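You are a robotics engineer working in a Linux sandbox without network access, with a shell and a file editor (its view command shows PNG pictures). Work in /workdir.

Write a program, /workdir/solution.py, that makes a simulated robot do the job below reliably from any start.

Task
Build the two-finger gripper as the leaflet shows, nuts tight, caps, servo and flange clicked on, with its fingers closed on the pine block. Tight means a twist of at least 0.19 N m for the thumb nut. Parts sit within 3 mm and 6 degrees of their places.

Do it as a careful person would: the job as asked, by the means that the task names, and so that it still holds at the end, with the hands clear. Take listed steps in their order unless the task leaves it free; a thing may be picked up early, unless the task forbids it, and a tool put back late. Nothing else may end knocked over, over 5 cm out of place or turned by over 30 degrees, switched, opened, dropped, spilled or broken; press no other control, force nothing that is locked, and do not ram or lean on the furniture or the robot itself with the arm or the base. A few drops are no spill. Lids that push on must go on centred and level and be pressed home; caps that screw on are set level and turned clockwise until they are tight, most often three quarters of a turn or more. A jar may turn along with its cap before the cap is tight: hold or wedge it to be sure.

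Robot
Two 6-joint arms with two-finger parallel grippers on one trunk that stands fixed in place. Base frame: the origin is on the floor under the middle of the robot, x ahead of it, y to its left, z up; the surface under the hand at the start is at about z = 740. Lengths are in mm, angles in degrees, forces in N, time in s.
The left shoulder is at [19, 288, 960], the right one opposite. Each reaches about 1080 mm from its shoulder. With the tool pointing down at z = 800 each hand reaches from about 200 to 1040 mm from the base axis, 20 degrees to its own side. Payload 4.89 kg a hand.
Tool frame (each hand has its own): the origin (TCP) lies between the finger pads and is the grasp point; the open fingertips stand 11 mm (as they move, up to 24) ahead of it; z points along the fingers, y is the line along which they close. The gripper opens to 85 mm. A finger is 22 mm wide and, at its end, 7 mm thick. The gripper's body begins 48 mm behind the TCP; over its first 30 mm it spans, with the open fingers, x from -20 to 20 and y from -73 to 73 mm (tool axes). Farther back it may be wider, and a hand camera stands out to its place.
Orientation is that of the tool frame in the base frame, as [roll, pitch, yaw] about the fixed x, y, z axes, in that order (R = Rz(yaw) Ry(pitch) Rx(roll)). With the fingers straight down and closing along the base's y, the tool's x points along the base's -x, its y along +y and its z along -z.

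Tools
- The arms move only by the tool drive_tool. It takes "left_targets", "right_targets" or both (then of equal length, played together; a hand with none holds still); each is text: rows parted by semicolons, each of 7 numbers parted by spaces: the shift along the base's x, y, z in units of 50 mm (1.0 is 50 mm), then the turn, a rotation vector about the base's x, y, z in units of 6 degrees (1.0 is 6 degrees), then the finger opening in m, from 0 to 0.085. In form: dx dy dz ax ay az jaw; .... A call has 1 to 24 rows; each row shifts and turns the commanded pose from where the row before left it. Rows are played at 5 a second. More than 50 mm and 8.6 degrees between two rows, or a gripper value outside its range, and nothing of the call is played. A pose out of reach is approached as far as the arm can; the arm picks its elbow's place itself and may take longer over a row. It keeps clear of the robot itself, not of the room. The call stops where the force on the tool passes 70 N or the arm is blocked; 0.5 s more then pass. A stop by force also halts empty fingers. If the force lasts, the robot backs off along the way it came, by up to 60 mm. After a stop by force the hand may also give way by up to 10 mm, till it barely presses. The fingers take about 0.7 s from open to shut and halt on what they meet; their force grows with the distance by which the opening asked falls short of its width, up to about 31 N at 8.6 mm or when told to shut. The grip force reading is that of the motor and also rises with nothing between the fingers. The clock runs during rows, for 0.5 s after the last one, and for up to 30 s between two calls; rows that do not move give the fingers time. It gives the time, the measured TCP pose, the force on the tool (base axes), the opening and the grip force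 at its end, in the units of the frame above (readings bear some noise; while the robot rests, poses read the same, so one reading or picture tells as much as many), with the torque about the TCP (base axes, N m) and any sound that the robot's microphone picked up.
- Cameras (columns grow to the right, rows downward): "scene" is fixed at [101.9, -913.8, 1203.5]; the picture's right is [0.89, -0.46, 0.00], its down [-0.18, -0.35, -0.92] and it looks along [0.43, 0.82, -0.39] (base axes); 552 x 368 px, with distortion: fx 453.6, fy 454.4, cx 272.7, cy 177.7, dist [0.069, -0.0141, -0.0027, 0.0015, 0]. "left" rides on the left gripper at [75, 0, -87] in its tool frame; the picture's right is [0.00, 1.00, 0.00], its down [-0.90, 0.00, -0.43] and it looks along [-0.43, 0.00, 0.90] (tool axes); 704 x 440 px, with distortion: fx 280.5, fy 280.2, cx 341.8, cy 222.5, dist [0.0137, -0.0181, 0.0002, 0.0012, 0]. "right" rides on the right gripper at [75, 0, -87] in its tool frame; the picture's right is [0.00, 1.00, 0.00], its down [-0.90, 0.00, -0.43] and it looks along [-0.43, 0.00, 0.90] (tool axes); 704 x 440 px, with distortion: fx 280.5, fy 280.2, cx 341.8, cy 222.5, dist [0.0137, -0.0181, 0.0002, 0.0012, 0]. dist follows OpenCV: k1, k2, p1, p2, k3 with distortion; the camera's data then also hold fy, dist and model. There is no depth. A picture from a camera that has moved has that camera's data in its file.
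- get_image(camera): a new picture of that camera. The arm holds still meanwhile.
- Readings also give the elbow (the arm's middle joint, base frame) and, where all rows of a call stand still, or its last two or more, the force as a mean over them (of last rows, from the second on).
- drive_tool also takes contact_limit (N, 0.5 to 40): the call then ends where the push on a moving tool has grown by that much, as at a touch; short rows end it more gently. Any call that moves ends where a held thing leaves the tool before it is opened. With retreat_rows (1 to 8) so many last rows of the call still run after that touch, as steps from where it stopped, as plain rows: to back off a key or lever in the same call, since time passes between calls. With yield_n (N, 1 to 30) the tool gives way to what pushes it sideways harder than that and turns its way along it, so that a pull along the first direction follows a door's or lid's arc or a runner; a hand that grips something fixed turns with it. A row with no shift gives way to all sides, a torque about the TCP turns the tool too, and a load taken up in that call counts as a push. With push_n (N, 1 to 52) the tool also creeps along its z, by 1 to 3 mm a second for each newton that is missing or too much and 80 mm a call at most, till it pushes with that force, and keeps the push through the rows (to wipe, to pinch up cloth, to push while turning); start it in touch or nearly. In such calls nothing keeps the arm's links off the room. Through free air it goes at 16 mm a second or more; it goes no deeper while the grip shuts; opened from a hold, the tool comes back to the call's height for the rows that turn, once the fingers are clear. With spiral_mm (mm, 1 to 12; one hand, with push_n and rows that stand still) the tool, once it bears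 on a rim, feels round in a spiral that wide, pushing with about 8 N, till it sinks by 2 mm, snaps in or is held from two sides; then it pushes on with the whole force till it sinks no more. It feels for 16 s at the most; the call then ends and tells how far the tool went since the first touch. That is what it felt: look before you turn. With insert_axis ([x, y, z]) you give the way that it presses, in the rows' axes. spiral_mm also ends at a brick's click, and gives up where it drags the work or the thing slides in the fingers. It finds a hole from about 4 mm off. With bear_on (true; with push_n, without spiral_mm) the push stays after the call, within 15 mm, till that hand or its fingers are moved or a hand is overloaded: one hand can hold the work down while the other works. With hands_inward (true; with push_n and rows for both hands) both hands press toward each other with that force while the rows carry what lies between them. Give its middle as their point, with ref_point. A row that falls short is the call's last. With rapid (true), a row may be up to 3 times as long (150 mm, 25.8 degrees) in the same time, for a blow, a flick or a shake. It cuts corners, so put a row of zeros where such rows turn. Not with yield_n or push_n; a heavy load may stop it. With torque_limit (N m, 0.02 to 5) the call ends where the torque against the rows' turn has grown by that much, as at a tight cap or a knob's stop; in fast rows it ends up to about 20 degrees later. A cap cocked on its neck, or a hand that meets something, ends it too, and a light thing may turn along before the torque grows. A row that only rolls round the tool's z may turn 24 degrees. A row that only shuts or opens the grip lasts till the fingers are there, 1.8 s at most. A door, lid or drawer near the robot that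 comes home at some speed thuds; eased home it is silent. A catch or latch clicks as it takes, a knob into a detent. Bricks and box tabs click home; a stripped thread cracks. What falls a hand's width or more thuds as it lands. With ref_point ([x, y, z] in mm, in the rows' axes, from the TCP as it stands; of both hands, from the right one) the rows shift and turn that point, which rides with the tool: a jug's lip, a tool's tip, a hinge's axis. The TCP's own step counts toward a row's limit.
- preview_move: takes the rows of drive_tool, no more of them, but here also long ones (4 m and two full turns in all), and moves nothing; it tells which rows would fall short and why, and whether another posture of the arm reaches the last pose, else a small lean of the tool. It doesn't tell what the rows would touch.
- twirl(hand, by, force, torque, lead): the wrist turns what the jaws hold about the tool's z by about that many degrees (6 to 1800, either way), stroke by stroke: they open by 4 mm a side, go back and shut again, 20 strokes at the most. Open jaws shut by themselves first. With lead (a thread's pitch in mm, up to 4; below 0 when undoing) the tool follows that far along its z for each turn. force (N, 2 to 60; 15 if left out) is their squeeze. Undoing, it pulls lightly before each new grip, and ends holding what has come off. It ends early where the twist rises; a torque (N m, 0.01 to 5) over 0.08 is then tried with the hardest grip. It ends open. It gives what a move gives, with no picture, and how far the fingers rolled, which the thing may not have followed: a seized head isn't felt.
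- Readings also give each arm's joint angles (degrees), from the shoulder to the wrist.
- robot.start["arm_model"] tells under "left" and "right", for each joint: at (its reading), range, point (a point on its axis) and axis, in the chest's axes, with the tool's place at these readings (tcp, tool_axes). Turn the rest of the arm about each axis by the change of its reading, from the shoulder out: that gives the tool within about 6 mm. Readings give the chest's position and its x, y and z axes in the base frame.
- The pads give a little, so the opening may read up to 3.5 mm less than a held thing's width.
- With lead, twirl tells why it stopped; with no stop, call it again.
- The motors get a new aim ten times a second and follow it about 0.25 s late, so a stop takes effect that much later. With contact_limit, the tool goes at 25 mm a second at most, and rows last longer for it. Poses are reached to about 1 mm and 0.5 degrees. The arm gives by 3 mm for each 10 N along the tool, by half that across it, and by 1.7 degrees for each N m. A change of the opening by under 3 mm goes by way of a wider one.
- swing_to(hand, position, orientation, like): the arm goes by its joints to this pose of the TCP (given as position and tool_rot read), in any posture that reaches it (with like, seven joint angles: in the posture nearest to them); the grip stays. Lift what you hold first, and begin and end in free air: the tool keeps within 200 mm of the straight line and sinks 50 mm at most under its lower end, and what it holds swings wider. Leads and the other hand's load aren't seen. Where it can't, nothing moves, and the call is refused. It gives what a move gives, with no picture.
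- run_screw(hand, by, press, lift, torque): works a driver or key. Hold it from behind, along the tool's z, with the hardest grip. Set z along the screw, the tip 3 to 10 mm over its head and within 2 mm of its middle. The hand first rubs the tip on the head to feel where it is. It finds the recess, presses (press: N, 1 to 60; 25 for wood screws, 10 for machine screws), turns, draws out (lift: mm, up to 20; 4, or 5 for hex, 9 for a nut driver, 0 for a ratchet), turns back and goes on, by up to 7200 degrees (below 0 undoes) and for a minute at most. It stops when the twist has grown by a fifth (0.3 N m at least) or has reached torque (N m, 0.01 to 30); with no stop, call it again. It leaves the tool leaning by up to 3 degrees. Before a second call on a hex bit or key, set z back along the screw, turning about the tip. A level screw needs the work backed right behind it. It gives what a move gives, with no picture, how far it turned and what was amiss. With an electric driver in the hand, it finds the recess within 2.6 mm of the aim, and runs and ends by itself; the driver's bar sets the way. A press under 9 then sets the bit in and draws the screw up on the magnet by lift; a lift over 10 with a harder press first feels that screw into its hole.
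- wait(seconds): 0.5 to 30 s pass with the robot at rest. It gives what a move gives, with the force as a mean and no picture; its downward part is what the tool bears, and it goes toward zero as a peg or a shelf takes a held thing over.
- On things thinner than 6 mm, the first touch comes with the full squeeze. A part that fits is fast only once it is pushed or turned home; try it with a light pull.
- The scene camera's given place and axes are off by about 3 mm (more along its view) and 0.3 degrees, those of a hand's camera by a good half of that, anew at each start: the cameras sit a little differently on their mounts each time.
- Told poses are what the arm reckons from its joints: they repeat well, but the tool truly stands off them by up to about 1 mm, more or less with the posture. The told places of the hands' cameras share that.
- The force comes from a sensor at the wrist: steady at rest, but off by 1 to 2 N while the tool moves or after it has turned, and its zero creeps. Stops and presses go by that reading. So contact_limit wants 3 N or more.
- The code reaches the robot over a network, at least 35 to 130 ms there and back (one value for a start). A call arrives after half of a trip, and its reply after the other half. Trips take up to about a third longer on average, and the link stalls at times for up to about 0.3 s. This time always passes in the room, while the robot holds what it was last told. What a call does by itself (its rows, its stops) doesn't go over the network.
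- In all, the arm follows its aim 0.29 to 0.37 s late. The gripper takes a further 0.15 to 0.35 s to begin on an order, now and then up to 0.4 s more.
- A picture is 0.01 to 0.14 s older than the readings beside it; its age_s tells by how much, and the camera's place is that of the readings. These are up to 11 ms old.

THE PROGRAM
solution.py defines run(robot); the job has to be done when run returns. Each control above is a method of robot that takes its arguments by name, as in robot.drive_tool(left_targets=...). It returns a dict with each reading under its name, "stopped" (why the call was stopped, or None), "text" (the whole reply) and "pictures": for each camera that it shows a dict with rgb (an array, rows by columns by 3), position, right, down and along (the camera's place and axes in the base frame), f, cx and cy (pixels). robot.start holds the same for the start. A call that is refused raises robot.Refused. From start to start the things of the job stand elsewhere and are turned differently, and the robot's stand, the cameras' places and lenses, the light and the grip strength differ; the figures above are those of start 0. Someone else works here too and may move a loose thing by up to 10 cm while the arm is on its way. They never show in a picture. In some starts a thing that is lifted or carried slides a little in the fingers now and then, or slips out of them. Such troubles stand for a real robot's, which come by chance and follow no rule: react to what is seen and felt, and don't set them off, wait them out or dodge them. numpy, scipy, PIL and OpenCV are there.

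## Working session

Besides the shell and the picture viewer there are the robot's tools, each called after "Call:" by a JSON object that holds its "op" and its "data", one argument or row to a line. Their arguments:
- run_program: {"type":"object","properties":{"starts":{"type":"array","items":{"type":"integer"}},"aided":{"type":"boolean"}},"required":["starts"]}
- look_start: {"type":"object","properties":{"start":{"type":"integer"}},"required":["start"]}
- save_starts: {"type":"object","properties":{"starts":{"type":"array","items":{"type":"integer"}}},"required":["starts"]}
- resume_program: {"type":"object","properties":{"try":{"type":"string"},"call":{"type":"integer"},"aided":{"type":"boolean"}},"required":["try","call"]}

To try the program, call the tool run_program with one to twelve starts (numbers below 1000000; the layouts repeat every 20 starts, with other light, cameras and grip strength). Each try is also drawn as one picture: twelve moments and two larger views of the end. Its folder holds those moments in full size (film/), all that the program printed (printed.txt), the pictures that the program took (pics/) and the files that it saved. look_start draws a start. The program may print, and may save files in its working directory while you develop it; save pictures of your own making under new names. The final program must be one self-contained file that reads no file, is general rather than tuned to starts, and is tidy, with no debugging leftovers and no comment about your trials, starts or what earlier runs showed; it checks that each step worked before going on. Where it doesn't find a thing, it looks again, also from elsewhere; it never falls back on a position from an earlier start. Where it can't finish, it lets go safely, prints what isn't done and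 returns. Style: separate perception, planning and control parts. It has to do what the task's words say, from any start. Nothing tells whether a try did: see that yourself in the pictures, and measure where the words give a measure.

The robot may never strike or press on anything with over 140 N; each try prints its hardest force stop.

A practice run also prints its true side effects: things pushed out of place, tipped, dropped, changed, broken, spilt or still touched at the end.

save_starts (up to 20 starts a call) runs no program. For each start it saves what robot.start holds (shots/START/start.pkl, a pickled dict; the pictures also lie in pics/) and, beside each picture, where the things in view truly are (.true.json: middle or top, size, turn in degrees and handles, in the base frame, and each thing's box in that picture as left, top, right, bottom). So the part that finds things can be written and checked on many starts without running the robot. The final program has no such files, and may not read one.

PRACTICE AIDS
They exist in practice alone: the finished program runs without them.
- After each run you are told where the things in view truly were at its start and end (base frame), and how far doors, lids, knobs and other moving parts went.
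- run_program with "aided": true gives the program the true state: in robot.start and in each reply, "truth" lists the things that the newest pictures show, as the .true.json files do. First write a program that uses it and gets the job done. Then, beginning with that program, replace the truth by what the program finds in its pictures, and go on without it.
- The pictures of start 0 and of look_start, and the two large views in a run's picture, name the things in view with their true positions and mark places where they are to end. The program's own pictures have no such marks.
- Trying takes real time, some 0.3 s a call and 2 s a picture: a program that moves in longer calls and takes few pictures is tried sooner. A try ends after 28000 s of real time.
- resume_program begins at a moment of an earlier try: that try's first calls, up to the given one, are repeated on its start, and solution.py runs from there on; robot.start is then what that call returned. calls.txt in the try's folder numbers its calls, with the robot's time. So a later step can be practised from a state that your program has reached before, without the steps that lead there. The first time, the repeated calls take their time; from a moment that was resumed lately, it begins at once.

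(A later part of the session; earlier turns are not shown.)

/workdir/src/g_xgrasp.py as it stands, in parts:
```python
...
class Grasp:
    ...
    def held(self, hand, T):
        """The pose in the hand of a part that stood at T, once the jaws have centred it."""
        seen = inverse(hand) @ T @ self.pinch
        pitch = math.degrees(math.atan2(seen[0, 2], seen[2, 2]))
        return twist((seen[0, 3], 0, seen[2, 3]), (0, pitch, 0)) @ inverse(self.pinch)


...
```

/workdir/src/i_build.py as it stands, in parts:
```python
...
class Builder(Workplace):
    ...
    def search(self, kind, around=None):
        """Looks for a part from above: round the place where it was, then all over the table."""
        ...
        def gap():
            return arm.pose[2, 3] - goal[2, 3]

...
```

View /workdir/tmp/a.png

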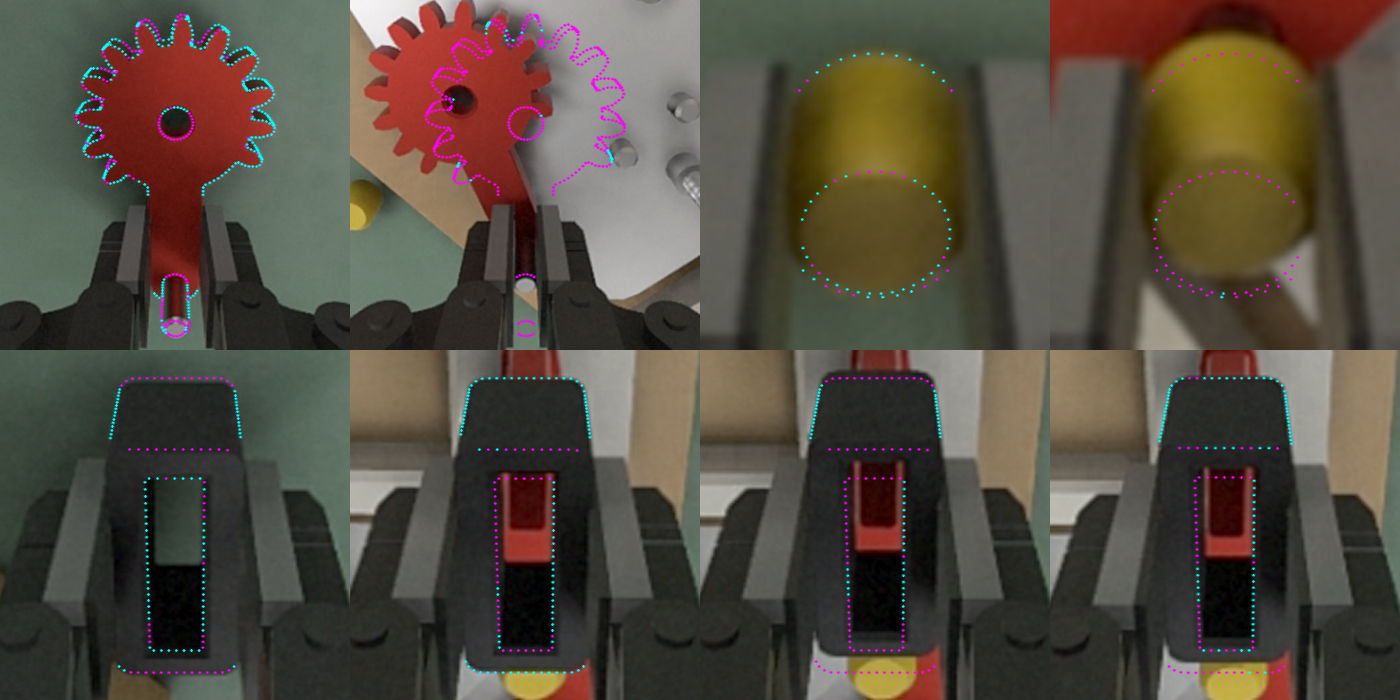

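```bash
cd /workdir && for s in 0 1 3 4 5 6 7 8; do echo "== $s"; sed -n '/STEP rear thumb/,/STEP flange/p' runs/017_start$s/trace.txt | python3 -c "
import sys,re
out=[]
for l in sys.stdin:
    z=re.search(r'-> \[\s*\S+\s+\S+\s+([\d.]+)\s*\]',l)
    if l.startswith(' goal'): g=float(re.search(r'([\d.]+)\s*\]',l).group(1))
    if \"contact_limit': 7\" in l: out.append('\n touch %.1f'%(float(z.group(1))-g))
    if 'twirl' in l: out.append('tw %.1f r%s%s'%(float(z.group(1))-g,re.search(r'rolled: (\S+)',l).group(1),'*' if 'STOP' in l else ''))
    if 'torque_limit' in l: out.append('chk '+re.search(r'M \[[^]]*\]',l).group(0)+(re.search(r'row \d+',l).group(0) if 'STOP' in l else 'NOSTOP'))
    if l.startswith(' mounted'): out.append('sup'+l.split()[-1])
print(' '.join(out)[2:])"; done; python3 - <<'EOF'
import re,glob,collections,numpy as np
sup=collections.defaultdict(list); gap=collections.defaultdict(list); held=collections.defaultdict(list); pushes=collections.defaultdict(list)
for f in sorted(glob.glob('/workdir/runs/017_*/trace.txt')):
    L=open(f).read().split('STEP ')[1:-1]
    for b in L:
        name=b.split(' call')[0]; ls=b.split('\n')
        sup[name].append(float([l for l in ls if l.startswith(' mounted '+name)][-1].split()[-1]))
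        held[name].append(float([l for l in ls if l.startswith(' held')][-1].split()[-1]))
        i=max(k for k,l in enumerate(ls) if l.startswith(' goal')); g=float(re.search(r'([\d.]+)\s*\]',ls[i]).group(1))
        c=[l for l in ls[i:] if re.search(r"contact_limit': (7|15|28)",l)]
        gap[name].append(float(re.search(r'-> \[\s*\S+\s+\S+\s+([\d.]+)\s*\]',c[-1]).group(1))-g); pushes[name].append(len(c))
for n in sup: print(f'{n:17s} sup {min(sup[n]):.2f}-{max(sup[n]):.2f} held {min(held[n]):.2f}-{max(held[n]):.2f} gap',' '.join(f'{x:4.1f}' for x in gap[n]),' pushes',''.join(map(str,pushes[n])))
EOF
```

```text
== 0
touch 6.9 tw 3.3 r1050.0 tw 1.4 r900.0 tw 1.2 r242.0* chk M [0.0, -0.08, -0.13]row 3 sup0.82 
 touch 6.7 tw 3.6 r1050.0 tw 1.1 r900.0 tw 0.4 r242.0* chk M [-0.1, -0.08, -0.15]row 4 sup0.84
== 1
touch 6.7 tw 3.8 r1060.0 tw -0.1 r900.0 tw -0.3 r199.0* chk M [-0.06, 0.14, -0.22]row 4 sup0.82 
 touch 7.0 tw 4.2 r1050.0 tw 2.1 r900.0 tw 1.6 r237.0* chk M [0.35, -0.08, -0.12]row 4 sup0.82
== 3
touch 7.0 tw 3.3 r1050.0 tw 0.9 r900.0 tw 0.9 r243.0* chk M [-0.02, 0.02, -0.13]row 3 sup0.81 
 touch 6.8 tw 4.0 r1060.0 tw 3.0 r900.0 tw 2.4 r205.0* chk M [-0.05, 0.06, -0.09]row 3 sup0.85
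== 4
touch 7.0 tw 3.3 r1050.0 tw 0.7 r900.0 tw -0.2 r246.0* chk M [0.03, -0.01, -0.29]row 4 sup0.82 
 touch 6.5 tw 3.0 r1060.0 tw 0.5 r900.0 tw 0.1 r228.0* chk M [-0.22, 0.07, -0.09]row 3 sup0.79
== 5
touch 6.9 tw 4.4 r1050.0 tw 1.6 r900.0 tw 0.9 r240.0* chk M [-0.25, 0.08, -0.11]row 3 sup0.85 
 touch 6.8 tw 3.8 r1050.0 tw 2.0 r900.0 tw 1.6 r240.0* chk M [0.25, -0.04, -0.16]row 4 sup0.82
== 6
touch 7.1 tw 3.9 r1050.0 tw 1.2 r900.0 tw 0.9 r242.0* chk M [0.03, -0.03, -0.12]row 3 sup0.83 
 touch 7.1 tw 3.6 r1040.0 tw 0.0 r900.0 tw -1.1 r242.0* chk M [0.14, -0.01, -0.11]row 3 sup0.83
== 7
touch 9.3 tw 6.1 r1060.0 tw 3.6 r900.0 tw 3.2 r201.0* chk M [0.03, 0.04, -0.09]row 4 sup0.83 
 touch 7.1 tw 4.2 r1050.0 tw 1.4 r900.0 tw 1.4 r239.0* chk M [0.11, 0.02, -0.13]row 3 sup0.81
== 8
touch 7.3 tw 5.1 r1060.0 tw 1.5 r900.0 tw 1.4 r201.0* chk M [0.04, -0.03, -0.21]row 3 sup0.87 
 touch 7.3 tw 4.5 r1050.0 tw 1.6 r900.0 tw 1.1 r239.0* chk M [-0.04, -0.16, -0.09]row 3 sup0.88
red gear link     sup 0.62-0.81 held 0.59-0.81 gap -0.3 -0.4 -0.3 -0.1 -0.5 -0.4 -0.5 -0.5  pushes 11111111
blue gear link    sup 0.66-0.84 held 0.70-0.83 gap -0.1 -0.3 -0.1 -0.5 -0.2 -0.0 -0.3 -0.1  pushes 11111111
red plain link    sup 0.47-0.76 held 0.55-0.82 gap -0.2  0.0 -0.5  0.8  0.7 -0.3 -0.2  1.0  pushes 11111111
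blue plain link   sup 0.58-0.71 held 0.51-0.74 gap -0.4  0.2  0.2  0.2 -0.0 -0.2  0.3  0.3  pushes 11111111
drive pinion      sup 0.59-0.78 held 0.59-0.76 gap -0.4  0.0 -0.5 -0.3  0.1 -0.5 -0.4 -0.3  pushes 11111111
gear cover        sup 0.67-0.84 held 0.73-0.83 gap -0.5 -0.7 -0.7 -1.2 -0.7 -0.4 -0.9 -0.4  pushes 11111111
rear thumb nut    sup 0.81-0.87 held 0.65-0.86 gap  6.9  6.7  7.0  7.0  6.9  7.1  9.3  7.3  pushes 11111111
front thumb nut   sup 0.79-0.88 held 0.62-0.81 gap  6.7  7.0  6.8  6.5  6.8  7.1  7.1  7.3  pushes 11111111
flange            sup 0.49-0.80 held 0.54-0.61 gap  0.4  0.2  0.1  0.2 -0.3  0.4  0.0  0.3  pushes 11112121
servo             sup 0.56-0.70 held 0.56-0.65 gap -1.0 -1.3 -0.4 -0.6 -1.2 -0.3 -1.1 -0.1  pushes 22113111
red finger        sup 0.70-0.85 held 0.70-0.90 gap -0.4 -0.5 -0.5 -0.1 -0.8  0.0 -0.5 -0.5  pushes 11111111
blue finger       sup 0.73-0.84 held 0.68-0.89 gap -0.1 -0.0 -0.1 -0.6  0.3 -0.1 -0.3  0.1  pushes 11111111
rear red cap      sup 0.63-0.82 held 0.64-0.76 gap -0.1  0.0  0.1 -0.2 -0.0 -0.3 -0.1  0.1  pushes 11111111
front red cap     sup 0.71-0.80 held 0.67-0.77 gap  0.2 -0.4 -0.2 -0.0 -0.1  0.4 -0.5  0.2  pushes 11111112
rear blue cap     sup 0.72-0.81 held 0.63-0.78 gap -0.2 -0.0  0.2 -0.5  0.6  0.0 -0.2  0.1  pushes 11112111
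front blue cap    sup 0.66-0.80 held 0.66-0.76 gap -0.0  0.2  0.4 -0.0  0.8  0.1  0.1 -0.1  pushes 21222121
red pad           sup 0.77-0.86 held 0.65-0.76 gap  0.3 -0.2 -0.0 -0.8 -1.3  0.4 -0.4  0.0  pushes 22222121
blue pad          sup 0.72-0.82 held 0.67-0.77 gap -0.2 -0.3 -0.1 -1.1 -0.1 -0.8 -0.8 -0.3  pushes 11111212
pine block        sup 0.63-0.75 held 0.61-0.72 gap  0.0 -0.1 -0.1 -0.6 -0.2  0.4 -0.6 -0.6  pushes 11111111
```

```bash
cd /workdir; ls; wc -l src/*.py
```

```text
dev.py
devlib.py
exp1.py
fitdev.py
make.py
mot.txt
pics
runs
shapes_dev.py
shots
solution.py
src
start0
t1.py
t10.py
t11.py
t12.py
t13.py
t14.py
t15.py
t16.py
t17.py
t2.py
t3.py
t4.py
t5.py
t6.py
t7.py
t8.py
t9.py
tmp
tr.sh
    12 src/a_head.py
   236 src/b_geom.py
   165 src/c_kit.py
   204 src/d_view.py
   250 src/e_find.py
    45 src/f_close.py
    94 src/g_plan.py
   155 src/g_ways.py
   177 src/g_xgrasp.py
   188 src/h_arm.py
   376 src/i_build.py
   104 src/z_dev.py
  2006 total
```

```bash
cd /workdir; cat src/a_head.py src/b_geom.py src/c_kit.py
```

```text
"""Builds the two-finger gripper kit on its test bed and closes it on the pine block.

The file has four parts: geometry (the kit's shapes), perception, planning and control.
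Lengths are in mm, angles in degrees, forces in N. Poses are 4 x 4 matrices.
"""
import itertools
import math

import cv2
import numpy as np
from scipy.spatial.transform import Rotation

# ======================================================================================
# Geometry
# ======================================================================================

GREEN, RED, BLUE, WARM, PALE, METAL, DARK, HOLE, MIRROR = range(1, 10)
UP = np.array([0.0, 0.0, 1.0])


def pose(x=0.0, y=0.0, z=0.0, yaw=0.0):
    c, s = math.cos(math.radians(yaw)), math.sin(math.radians(yaw))
    return np.array([[c, -s, 0, x], [s, c, 0, y], [0, 0, 1, z], [0, 0, 0, 1.0]])


def twist(shift=(0, 0, 0), turn=(0, 0, 0)):
    """A pose from a shift and a rotation vector."""
    T = np.eye(4)
    T[:3, :3] = cv2.Rodrigues(np.radians(np.array(turn, float)))[0]
    T[:3, 3] = shift
    return T


def turn_of(T):
    return np.degrees(Rotation.from_matrix(T[:3, :3]).as_rotvec())


def inverse(T):
    out = np.eye(4)
    out[:3, :3] = T[:3, :3].T
    out[:3, 3] = -T[:3, :3].T @ T[:3, 3]
    return out


def carry(T, points):
    return np.asarray(points, float) @ T[:3, :3].T + T[:3, 3]


def yaw_of(T):
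    return math.degrees(math.atan2(T[1, 0] - T[0, 1], T[0, 0] + T[1, 1]))


def tilt_of(T):
    return math.degrees(math.acos(min(1.0, max(-1.0, T[2, 2]))))


def wrap(angle, period=360.0):
    return (angle + period / 2) % period - period / 2


def arc(cx, cy, radius, start, end, count):
    a = np.radians(np.linspace(start, end, count))
    return np.stack([cx + radius * np.cos(a), cy + radius * np.sin(a)], 1)


def circle(cx, cy, radius, count=32):
    return arc(cx, cy, radius, 0, 360, count + 1)[:-1]


def rectangle(x0, x1, y0, y1, corner=0.0, count=5):
    if corner <= 0:
        return np.array([[x1, y1], [x0, y1], [x0, y0], [x1, y0]], float)
    r = corner
    return np.vstack([arc(x1 - r, y1 - r, r, 0, 90, count), arc(x0 + r, y1 - r, r, 90, 180, count),
                      arc(x0 + r, y0 + r, r, 180, 270, count), arc(x1 - r, y0 + r, r, 270, 360, count)])


def round_hull(discs):
    """The outline round discs (x, y, radius) that are listed anticlockwise."""
    leaves = []
    for (x0, y0, r0), (x1, y1, r1) in zip(discs, discs[1:] + discs[:1]):
        lean = math.acos((r0 - r1) / math.hypot(x1 - x0, y1 - y0))
        leaves.append(math.degrees(math.atan2(y1 - y0, x1 - x0) - lean))
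    pieces = []
    for k, (x, y, r) in enumerate(discs):
        span = (leaves[k] - leaves[k - 1]) % 360
        pieces.append(arc(x, y, r, leaves[k - 1], leaves[k - 1] + span, 2 + int(span / 17)))
    return np.vstack(pieces)


def teeth(first, pitch, count, flank):
    """The outline of a row of teeth; flank lists (radius, half width) from root to tip."""
    side = np.array(flank, float)
    tooth = np.vstack([side * [1, -1], side[::-1]])
    return np.vstack([tooth @ pose(yaw=first + k * pitch)[:2, :2].T for k in range(count)])


def mirrored(outline):
    return outline[::-1] * [1, -1]


def subdivided(ring, spacing):
    closed = np.vstack([ring, ring[:1]])
    run = np.append(0, np.cumsum(np.linalg.norm(np.diff(closed, axis=0), axis=1)))
    at = np.arange(0, run[-1], spacing)
    return np.column_stack([np.interp(at, run, closed[:, k]) for k in (0, 1)])


def fill(canvas, polygon, value):
    cv2.fillPoly(canvas, [np.round(polygon * 16).astype(np.int32)], int(value), shift=4)


class Solid:
    """An outline drawn up from z0 to z1, with bevelled top edge and holes.

    weight, foot and rims tell how far its edges, its lowest edge and its holes' rims are trusted.
    """

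    def __init__(self, outline, z0, z1, paint=None, holes=(), bevel=0.0, frame=None, weight=1.0, foot=0.5, rims=0.3):
        self.outline, self.z0, self.z1, self.paint, self.holes, self.bevel = outline, z0, z1, paint, holes, bevel
        self.upright = frame is None
        self.frame = np.eye(4) if frame is None else frame
        self.back = inverse(self.frame)
        self.weight, self.foot, self.rims = weight, foot, rims
        self.low = np.append(outline.min(0), z0 + 0.3)
        self.high = np.append(outline.max(0), z1 - max(bevel, 0.3))
        self.cell = max(0.15, float(np.ptp(outline, axis=0).max()) / 600)
        self.convex = len(cv2.convexHull(outline.astype(np.float32))) > 0.9 * len(outline)
        mask = np.zeros(np.ceil((self.high - self.low)[1::-1] / self.cell).astype(int) + 5, np.uint8)
        for ring, value in [(outline, 1)] + [(hole, 0) for hole in holes]:
            fill(mask, (ring - self.low[:2]) / self.cell + 2, value)
        self.mask = cv2.distanceTransform(mask, cv2.DIST_L2, 3) > 1.2 + 0.3 / self.cell

    def at_height(self, ring, z):
        return carry(self.frame, np.column_stack([ring, np.full(len(ring), z)]))

    def edges(self, spacing):
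        """Rows of point, tangent, both face normals, weight as outline and weight as crease."""
        up, rows = UP, []

        def add(points, tangent, n1, n2, outline, crease):
            rest = np.concatenate([tangent, n1, n2, [outline, crease]])
            rows.append(np.hstack([points, np.tile(rest, (len(points), 1))]))

        def steps(length):
            n = max(1, int(length / spacing + 0.37))
            return ((np.arange(n) + 0.5) / n)[:, None]

        rings = [(self.outline, self.bevel, self.weight, True)]
        rings += [(hole[::-1], 0.0, self.rims, False) for hole in self.holes]
        for ring, bevel, weight, outer in rings:
            a = np.column_stack([ring, np.zeros(len(ring))])
            d = np.roll(a, -1, 0) - a
            length = np.linalg.norm(d, axis=1)
            t = d / length[:, None]
            n = np.cross(t, up)
            height = self.z1 - bevel - self.z0
            for k in range(len(a)):
                line = a[k] + steps(length[k]) * d[k]
                if bevel:
                    slope = (n[k] + up) / math.sqrt(2)
                    add(line - bevel * n[k] + self.z1 * up, t[k], up, slope, weight, 0.4 * weight)
                    add(line + (self.z1 - bevel) * up, t[k], slope, n[k], weight, 0)
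                else:
                    add(line + self.z1 * up, t[k], up, n[k], weight, 0.7 * weight)
                if outer:
                    add(line + self.z0 * up, t[k], n[k], -up, weight * self.foot, 0)
                    add(a[k] + (self.z0 + steps(height) * height) * up, up, n[k - 1], n[k], weight, 0)
        rows = np.vstack(rows)
        rows[:, :3] = carry(self.frame, rows[:, :3])
        for k in (3, 6, 9):
            rows[:, k:k + 3] = rows[:, k:k + 3] @ self.frame[:3, :3].T
        return rows[rows[:, 12] > 0]

    def covers(self, xy):
        at = np.round((xy - self.low[:2]) / self.cell + 2).astype(int)
        rows, columns = self.mask.shape
        return self.mask[np.clip(at[..., 1], 0, rows - 1), np.clip(at[..., 0], 0, columns - 1)]

    def hides(self, points, eye):
        p = carry(self.back, points)
        d = carry(self.back, eye) - p
        d[np.abs(d) < 1e-6] = 1e-6
        ta, tb = (self.low - p) / d, (self.high - p) / d
        near = np.maximum(np.minimum(ta, tb).max(1), 0)
        far = np.minimum(np.maximum(ta, tb).min(1), 1)
        hit = near < far
        if hit.any():
            t = near[hit, None] + (far - near)[hit, None] * np.linspace(0.02, 0.98, 12)
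            hit[hit] = self.covers(p[hit, None, :2] + t[..., None] * d[hit, None, :2]).any(1)
        return hit

    def skin(self, spacing):
        """Points all over the faces that a hand coming from above can meet."""
        rim = np.vstack([subdivided(ring, spacing) for ring in [self.outline, *self.holes]])
        if not self.upright:
            layers = np.linspace(self.z0, self.z1, 2 + int((self.z1 - self.z0) / spacing))
            return np.vstack([self.at_height(rim, z) for z in layers])
        grid = np.mgrid[self.low[0]:self.high[0]:2 * spacing, self.low[1]:self.high[1]:2 * spacing].reshape(2, -1).T
        return self.at_height(np.vstack([rim, grid[self.covers(grid)]]), self.z1)


class Model:
    """A rigid thing made of solids, listed from the bottom up."""

    def __init__(self, solids, spacing=1.2):
        self.solids = solids
        self.paints = list(dict.fromkeys(solid.paint for solid in solids if solid.paint != MIRROR))
        rows = np.vstack([solid.edges(spacing) for solid in solids])
        self.points, self.tangents, self.n1, self.n2 = (rows[:, k:k + 3] for k in (0, 3, 6, 9))
        self.as_outline, self.as_crease = rows[:, 12], rows[:, 13]
        self.skin = np.vstack([solid.skin(2 * spacing) for solid in solids])
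        self.corners = np.vstack([s.at_height(s.outline, z) for s in solids for z in (s.z0, s.z1)])
        self.low, self.high = self.corners.min(0), self.corners.max(0)
        self.middle = (self.low + self.high) / 2
        self.radius = float(np.linalg.norm(self.corners[:, :2] - self.middle[:2], axis=1).max())
        self.bores = np.array([(*hole.mean(0), 0) for solid in solids for hole in solid.holes] or [(0, 0, 0)])

    def hides(self, points, eye):
        hidden = np.zeros(len(points), bool)
        for solid in self.solids:
            hidden |= solid.hides(points, eye)
        return hidden

    def seen_from(self, eye):
        """Indices and weights of the edge samples that show from a point of the model's frame."""
        sight = eye - self.points
        a, b = (self.n1 * sight).sum(1) > 0, (self.n2 * sight).sum(1) > 0
        weight = np.where(a != b, self.as_outline, self.as_crease * a)
        index = np.flatnonzero(weight > 0)
        index = index[~self.hides(self.points[index], eye)]
        return index, weight[index]

    def draw(self, canvas, to_pixels, paint=None):
        """Paints the model as seen from above: flat in one paint, or in its own with holes open."""
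        for solid in self.solids:
            heights = np.linspace(solid.z0, solid.z1, 2 if solid.convex else 4)
            layers = [to_pixels(solid.at_height(solid.outline, z)) for z in heights]
            top = layers[-1]
            if solid.convex:
                layers = [cv2.convexHull(np.vstack(layers).astype(np.float32))[:, 0]]
            for layer in layers:
                fill(canvas, layer, paint or (MIRROR if solid.paint == METAL else solid.paint))
            if paint is None and solid.upright:
                fill(canvas, top, solid.paint)
                for hole in solid.holes if solid.paint != DARK else ():
                    fill(canvas, to_pixels(solid.at_height(hole, solid.z1)), HOLE)
        return canvas
# ======================================================================================
# The kit. The bed's frame lies on the table between the gear pins, with x toward the
# pocket and y toward the blue finger. A part's frame lies in its underside.
# ======================================================================================

PLATE, LINK_TOP, FINGER_TOP, SHOULDER, COVER_TOP, NEST_TOP = 16.3, 26.3, 36.3, 27.2, 35.2, 26.7
GEAR_PIN, LINK_PIN, PINION_PIN, FLANGE_PINS = (0.0, 24.0), (37.05, 12.0), (-37.1, 12.0), (-116.1, 12.0)
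STUDS, POCKET = (-82.1, 58.05), 164.3
LINK_LENGTH, BLADE = 55.0, (98.6, 13.9)
OPEN_ANGLE, SHUT_ANGLE = 42.0, 30.0
BLUE_TOOTH, RED_TOOTH, GEAR_PITCH, PINION_PITCH = 60.0, 63.75, 22.5, 36.0


def pin(x, y, radius, z0, z1, paint=METAL, weight=0.6, bevel=1.0):
    return Solid(circle(x, y, radius, 20), z0, z1, paint, bevel=bevel, weight=weight, foot=0.3)


def bed_model():
    half = np.vstack([arc(82, 46, 14, 0, 90, 4), [[-5, 58], [-125.8, 27], [-128.5, 24.5], [-130, 20]]])
    solids = [Solid(rectangle(-150, 230, -87.9, 87.9), 0, 10, WARM, foot=0, weight=0.7),
              Solid(np.vstack([half, mirrored(half)]), 10, PLATE, METAL, foot=0),
              Solid(rectangle(106.1, 222.2, -70, 70, 6), 10, NEST_TOP, METAL, foot=0, rims=0,
                    holes=[rectangle(116, 212.6, -29, 29)]),
              pin(*PINION_PIN, 4, PLATE, LINK_TOP, weight=1)]
    for side in (1, -1):
        for (x, y), top in ((GEAR_PIN, LINK_TOP), (LINK_PIN, LINK_TOP), (FLANGE_PINS, 30.6)):
            solids.append(pin(x, side * y, 4, PLATE, top, weight=1))
    for x in STUDS:
        solids += [pin(x, 0, 6, PLATE, SHOULDER, weight=1, bevel=0), pin(x, 0, 3.9, SHOULDER, 43.55, weight=1)]
    return Model(solids, 2.0)


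def gear_model(first_tooth, paint):
    neck = math.degrees(math.asin(8 / 20.4))
    outline = np.vstack([arc(LINK_LENGTH, 0, 8, -90, 90, 11), arc(0, 0, 20.4, neck, first_tooth - 10, 5),
                         teeth(first_tooth, GEAR_PITCH, 12, [(20.3, 2.5), (23.5, 2.43), (26.5, 1.07)]),
                         arc(0, 0, 20.4, first_tooth + 11 * GEAR_PITCH + 10, 360 - neck, 4)])
    return Model([Solid(outline, 0, 10, paint, holes=[circle(0, 0, 4.6)]), pin(LINK_LENGTH, 0, 4, 10, 28.5)])


def link_model():
    outline = round_hull([(0, 0, 8), (LINK_LENGTH, 0, 8)])
    return Model([Solid(outline, 0, 10, METAL, holes=[circle(0, 0, 4.6)]), pin(LINK_LENGTH, 0, 4, 10, 28.5)])


def pinion_model():
    outline = teeth(0, PINION_PITCH, 10, [(11.3, 2.08), (14.5, 2.39), (17.4, 1.05)])
    return Model([Solid(outline, 0, 10, WARM), pin(0, 0, 4.9, 10, 25.3, WARM)])


def finger_model(paint, flip):
    outline = flip(round_hull([(0, 0, 9.45), (111.5, 13.8, 5.95), (37, 12, 9.45)]))
    blade = flip(rectangle(BLADE[0] - 15.35, BLADE[0] + 15.35, BLADE[1] - 3.5, BLADE[1] + 3.5))
    return Model([Solid(outline, 0, 10, paint, holes=[flip(circle(0, 0, 4.6)), flip(circle(37, 12, 4.6))]),
                  Solid(blade, 10, 32, paint, foot=0.2)])


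def cover_model():
    holes = [circle(-82.1, 0, 4.6), circle(58, 0, 4.8), circle(*PINION_PIN, 5.7)]
    return Model([Solid(rectangle(-94, 70, -27, 27, 12), 0, 8, DARK, holes=holes, rims=0.6),
                  pin(-15, 12, 3, 8, 14.8)], 1.6)


def servo_model():
    outline = rectangle(-11.4, 30.4, -11.45, 11.45, 1.5, 3)
    return Model([Solid(outline, 0, 14, DARK, weight=0.7), Solid(outline, 14, 30, WARM, foot=0, weight=0.5),
                  Solid(outline, 30, 39.7, DARK, foot=0), pin(0, 0, 6.7, 39.7, 41.5, PALE, 1.5, 0)])


def flange_model():
    upright = twist((-10.2, 0, 26), (0, -90, 0))
    return Model([Solid(circle(0, 0, 12), 7.7, 11.4, MIRROR, frame=upright, weight=0.3),
                  Solid(circle(0, 0, 26, 48), 0, 7.7, MIRROR, frame=upright, foot=1),
                  Solid(rectangle(-10.2, 9.8, -22, 22), 0, 26, METAL, [circle(0, y, 4.3) for y in (12, -12)],
                        foot=0.2, rims=1),
                  Solid(rectangle(-17.4, -10.7, -11, 11), 48, 49.5, METAL, weight=0)])


THROUGH = "through"


class Kind:
    """A kind of part. period is the turn after which it looks the same, 0 if it is round.

    grasps, for mounting it, are (x, y, yaw, width, height of the fingertips, cost). pinches, for
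    shifting it or standing it up, are (x, y, z, yaw, width). A yaw of None stands for any, and
    THROUGH for jaws on its top and underside.
    """

    def __init__(self, name, model, grasps, pinches, period=360.0):
        self.name, self.model, self.grasps, self.pinches, self.period = name, model, grasps, pinches, period


def along(xs, width, tips):
    return [(x, 0, 0, width, tips, abs(x - xs[0]) / 5) for x in xs]


def gear_kind(name, first_tooth, paint):
    return Kind(name, gear_model(first_tooth, paint), along((35, 39, 45), 16, 1.5),
                [(39, 0, 5, 0, 16), (50, 0, 5, 0, 16), (LINK_LENGTH, 0, 19, None, 8), (36, 0, 5, THROUGH, 10)])


def finger_kind(name, paint, side):
    boss, blade = (37.47, side * 8.96), (BLADE[0], side * BLADE[1])
    return Kind(name, finger_model(paint, np.array if side > 0 else mirrored),
                [(*boss, side * 8.85, 25.2, 1.5, 0), (*blade, 0, 7, 13, 12)],
                [(*boss, 5, side * 8.85, 25.2), (*blade, 21, 0, 7), (60, side * 12, 5, THROUGH, 10)])


RED_GEAR, BLUE_GEAR = gear_kind("red gear link", RED_TOOTH, RED), gear_kind("blue gear link", BLUE_TOOTH, BLUE)
RED_FINGER, BLUE_FINGER = finger_kind("red finger", RED, 1), finger_kind("blue finger", BLUE, -1)
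LINK = Kind("plain link", link_model(), along((52, 55, 40, 28, 15), 16, 1.5),
            [(x, 0, 5, 0, 16) for x in (28, 8, 48)]
            + [(LINK_LENGTH, 0, 19, None, 8), (27.5, 0, 5, 90, 71), (28, 0, 5, THROUGH, 10)])
PINION = Kind("drive pinion", pinion_model(), [(0, 0, None, 9.8, 12, 0)],
              [(0, 0, 18, None, 9.8), (0, 0, 5, None, 34.2)], PINION_PITCH)
COVER = Kind("gear cover", cover_model(), along((-12, -25, 1, -40, 16), 54, 1.5),
             [(x, 0, 4, 0, 54) for x in (-12, -40, 16, -68, 44)] + [(x, -15, 4, THROUGH, 8) for x in (-55, 20)])
NUT = Kind("thumb nut", Model([Solid(circle(0, 0, 12.85, 48), 0, 18, WARM, [circle(0, 0, 4.4)], foot=0, rims=0.7)]),
           [(0, 0, None, 25.7, 4, 0), (0, 0, None, 25.7, 11.5, 6)], [(0, 0, 9, None, 25.7), (0, 0, 9, THROUGH, 18)], 0)
FLANGE = Kind("flange", flange_model(), [(2.5, 0, 180, 44, tips, cost) for tips, cost in ((6, 0), (13, 2), (19, 6))],
              [(2.5, 0, 15, 0, 44), (-5.9, 0, 19, 90, 31.4), (-14, 0, 26, 0, 52), (2, 0, 13, THROUGH, 26)])
SERVO = Kind("servo", servo_model(), [(9.5, 0, 0, 22.9, 14, 0), (9.5, 0, 90, 41.8, 14, 3), (9.5, 0, 0, 22.9, 28, 5)],
             [(9.5, 0, 21, 0, 22.9), (9.5, 0, 21, 90, 41.8), (19, 0, 19.85, THROUGH, 39.7)])
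CAP = Kind("pivot cap", Model([Solid(circle(0, 0, 8, 40), 0, 15.5, WARM, bevel=1.9)]), [(0, 0, None, 16, 3, 0)],
           [(0, 0, 7.5, None, 16), (0, 0, 7.75, THROUGH, 15.5)], 0)
PAD = Kind("finger pad", Model([Solid(rectangle(-21, 21, -9.9, 9.9, 3), 0, 24, DARK,
                                      [rectangle(-16.2, 16.2, -4.25, 4.25)], rims=0.5)]),
           [(0, 0, 0, 19.8, 6, 0), (0, 0, 0, 19.8, 13, 2), (0, 0, 90, 42, 6, 3), (0, 0, 90, 42, 13, 5)],
           [(0, 0, 12, 0, 19.8), (0, 0, 12, 90, 42), (0, 0, 12, THROUGH, 24)], 180.0)
BLOCK = Kind("pine block", Model([Solid(rectangle(-46.5, 46.5, -27.5, 27.5), 0, 93, WARM)], 2.5),
             along((0, 18, -18), 55, 62), [(0, 0, 58, 0, 55)], 180.0)
KINDS = (RED_GEAR, BLUE_GEAR, LINK, PINION, COVER, NUT, FLANGE, SERVO, RED_FINGER, BLUE_FINGER, CAP, PAD, BLOCK)

BED = bed_model()
LEAFLET = Model([Solid(np.array([[0, 0], [282, 0], [141, 276.0]]), -214, 214, METAL, foot=1,
                       frame=twist(turn=(90, 0, 0)))], 4.0)


# The hand's frame lies in the TCP with z up the fingers and the camera toward -x.
TOOL_TO_HAND = np.diag([-1.0, 1.0, -1.0, 1.0])
WIDE_OPEN = 85.0
HAND_BODY = [(-20, 20, -36, 36, 48, 78), (-20, 20, -73, 73, 52, 92), (-45, 58, -45, 45, 78, 200),
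             (-100, -30, -24, 24, 72, 120), (-65, 65, -65, 65, 170, 300)]
FINGER_SIZES = [(11, 0, 7.5, 0, 38), (8, 0, 14, 5, 38), (19.5, -1, 17, 38, 70), (14, 0, 32, 42, 70)]
FINGER_BACKS = [(9, 0, 18, 9, 42), (10, 0, 22.5, 18, 42), (11.5, 0, 27, 27, 42), (13, 0, 31, 35, 42)]


def tip_reach(opening):
    """How far the fingertips stand ahead of the TCP."""
    return math.sqrt(57.15 ** 2 - (opening / 2 - 5.5) ** 2) - 32.4


def paired(narrow, wide, sizes):
    """Boxes on both fingers, from (half width, inner, outer, low, high) reckoned from a pad's tip."""
    tip, boxes = -tip_reach(narrow), []
    for half_x, inner, outer, low, high in sizes:
        y0, y1 = narrow / 2 + inner, wide / 2 + outer
        boxes += [(-half_x, half_x, y0, y1, tip + low, tip + high), (-half_x, half_x, -y1, -y0, tip + low, tip + high)]
    return boxes


def hand_boxes(narrow, wide):
    """Boxes (x0, x1, y0, y1, z0, z1) that hold the hand at all openings between the two."""
    return np.array(HAND_BODY + paired(narrow, wide, FINGER_SIZES + FINGER_BACKS), float)
```

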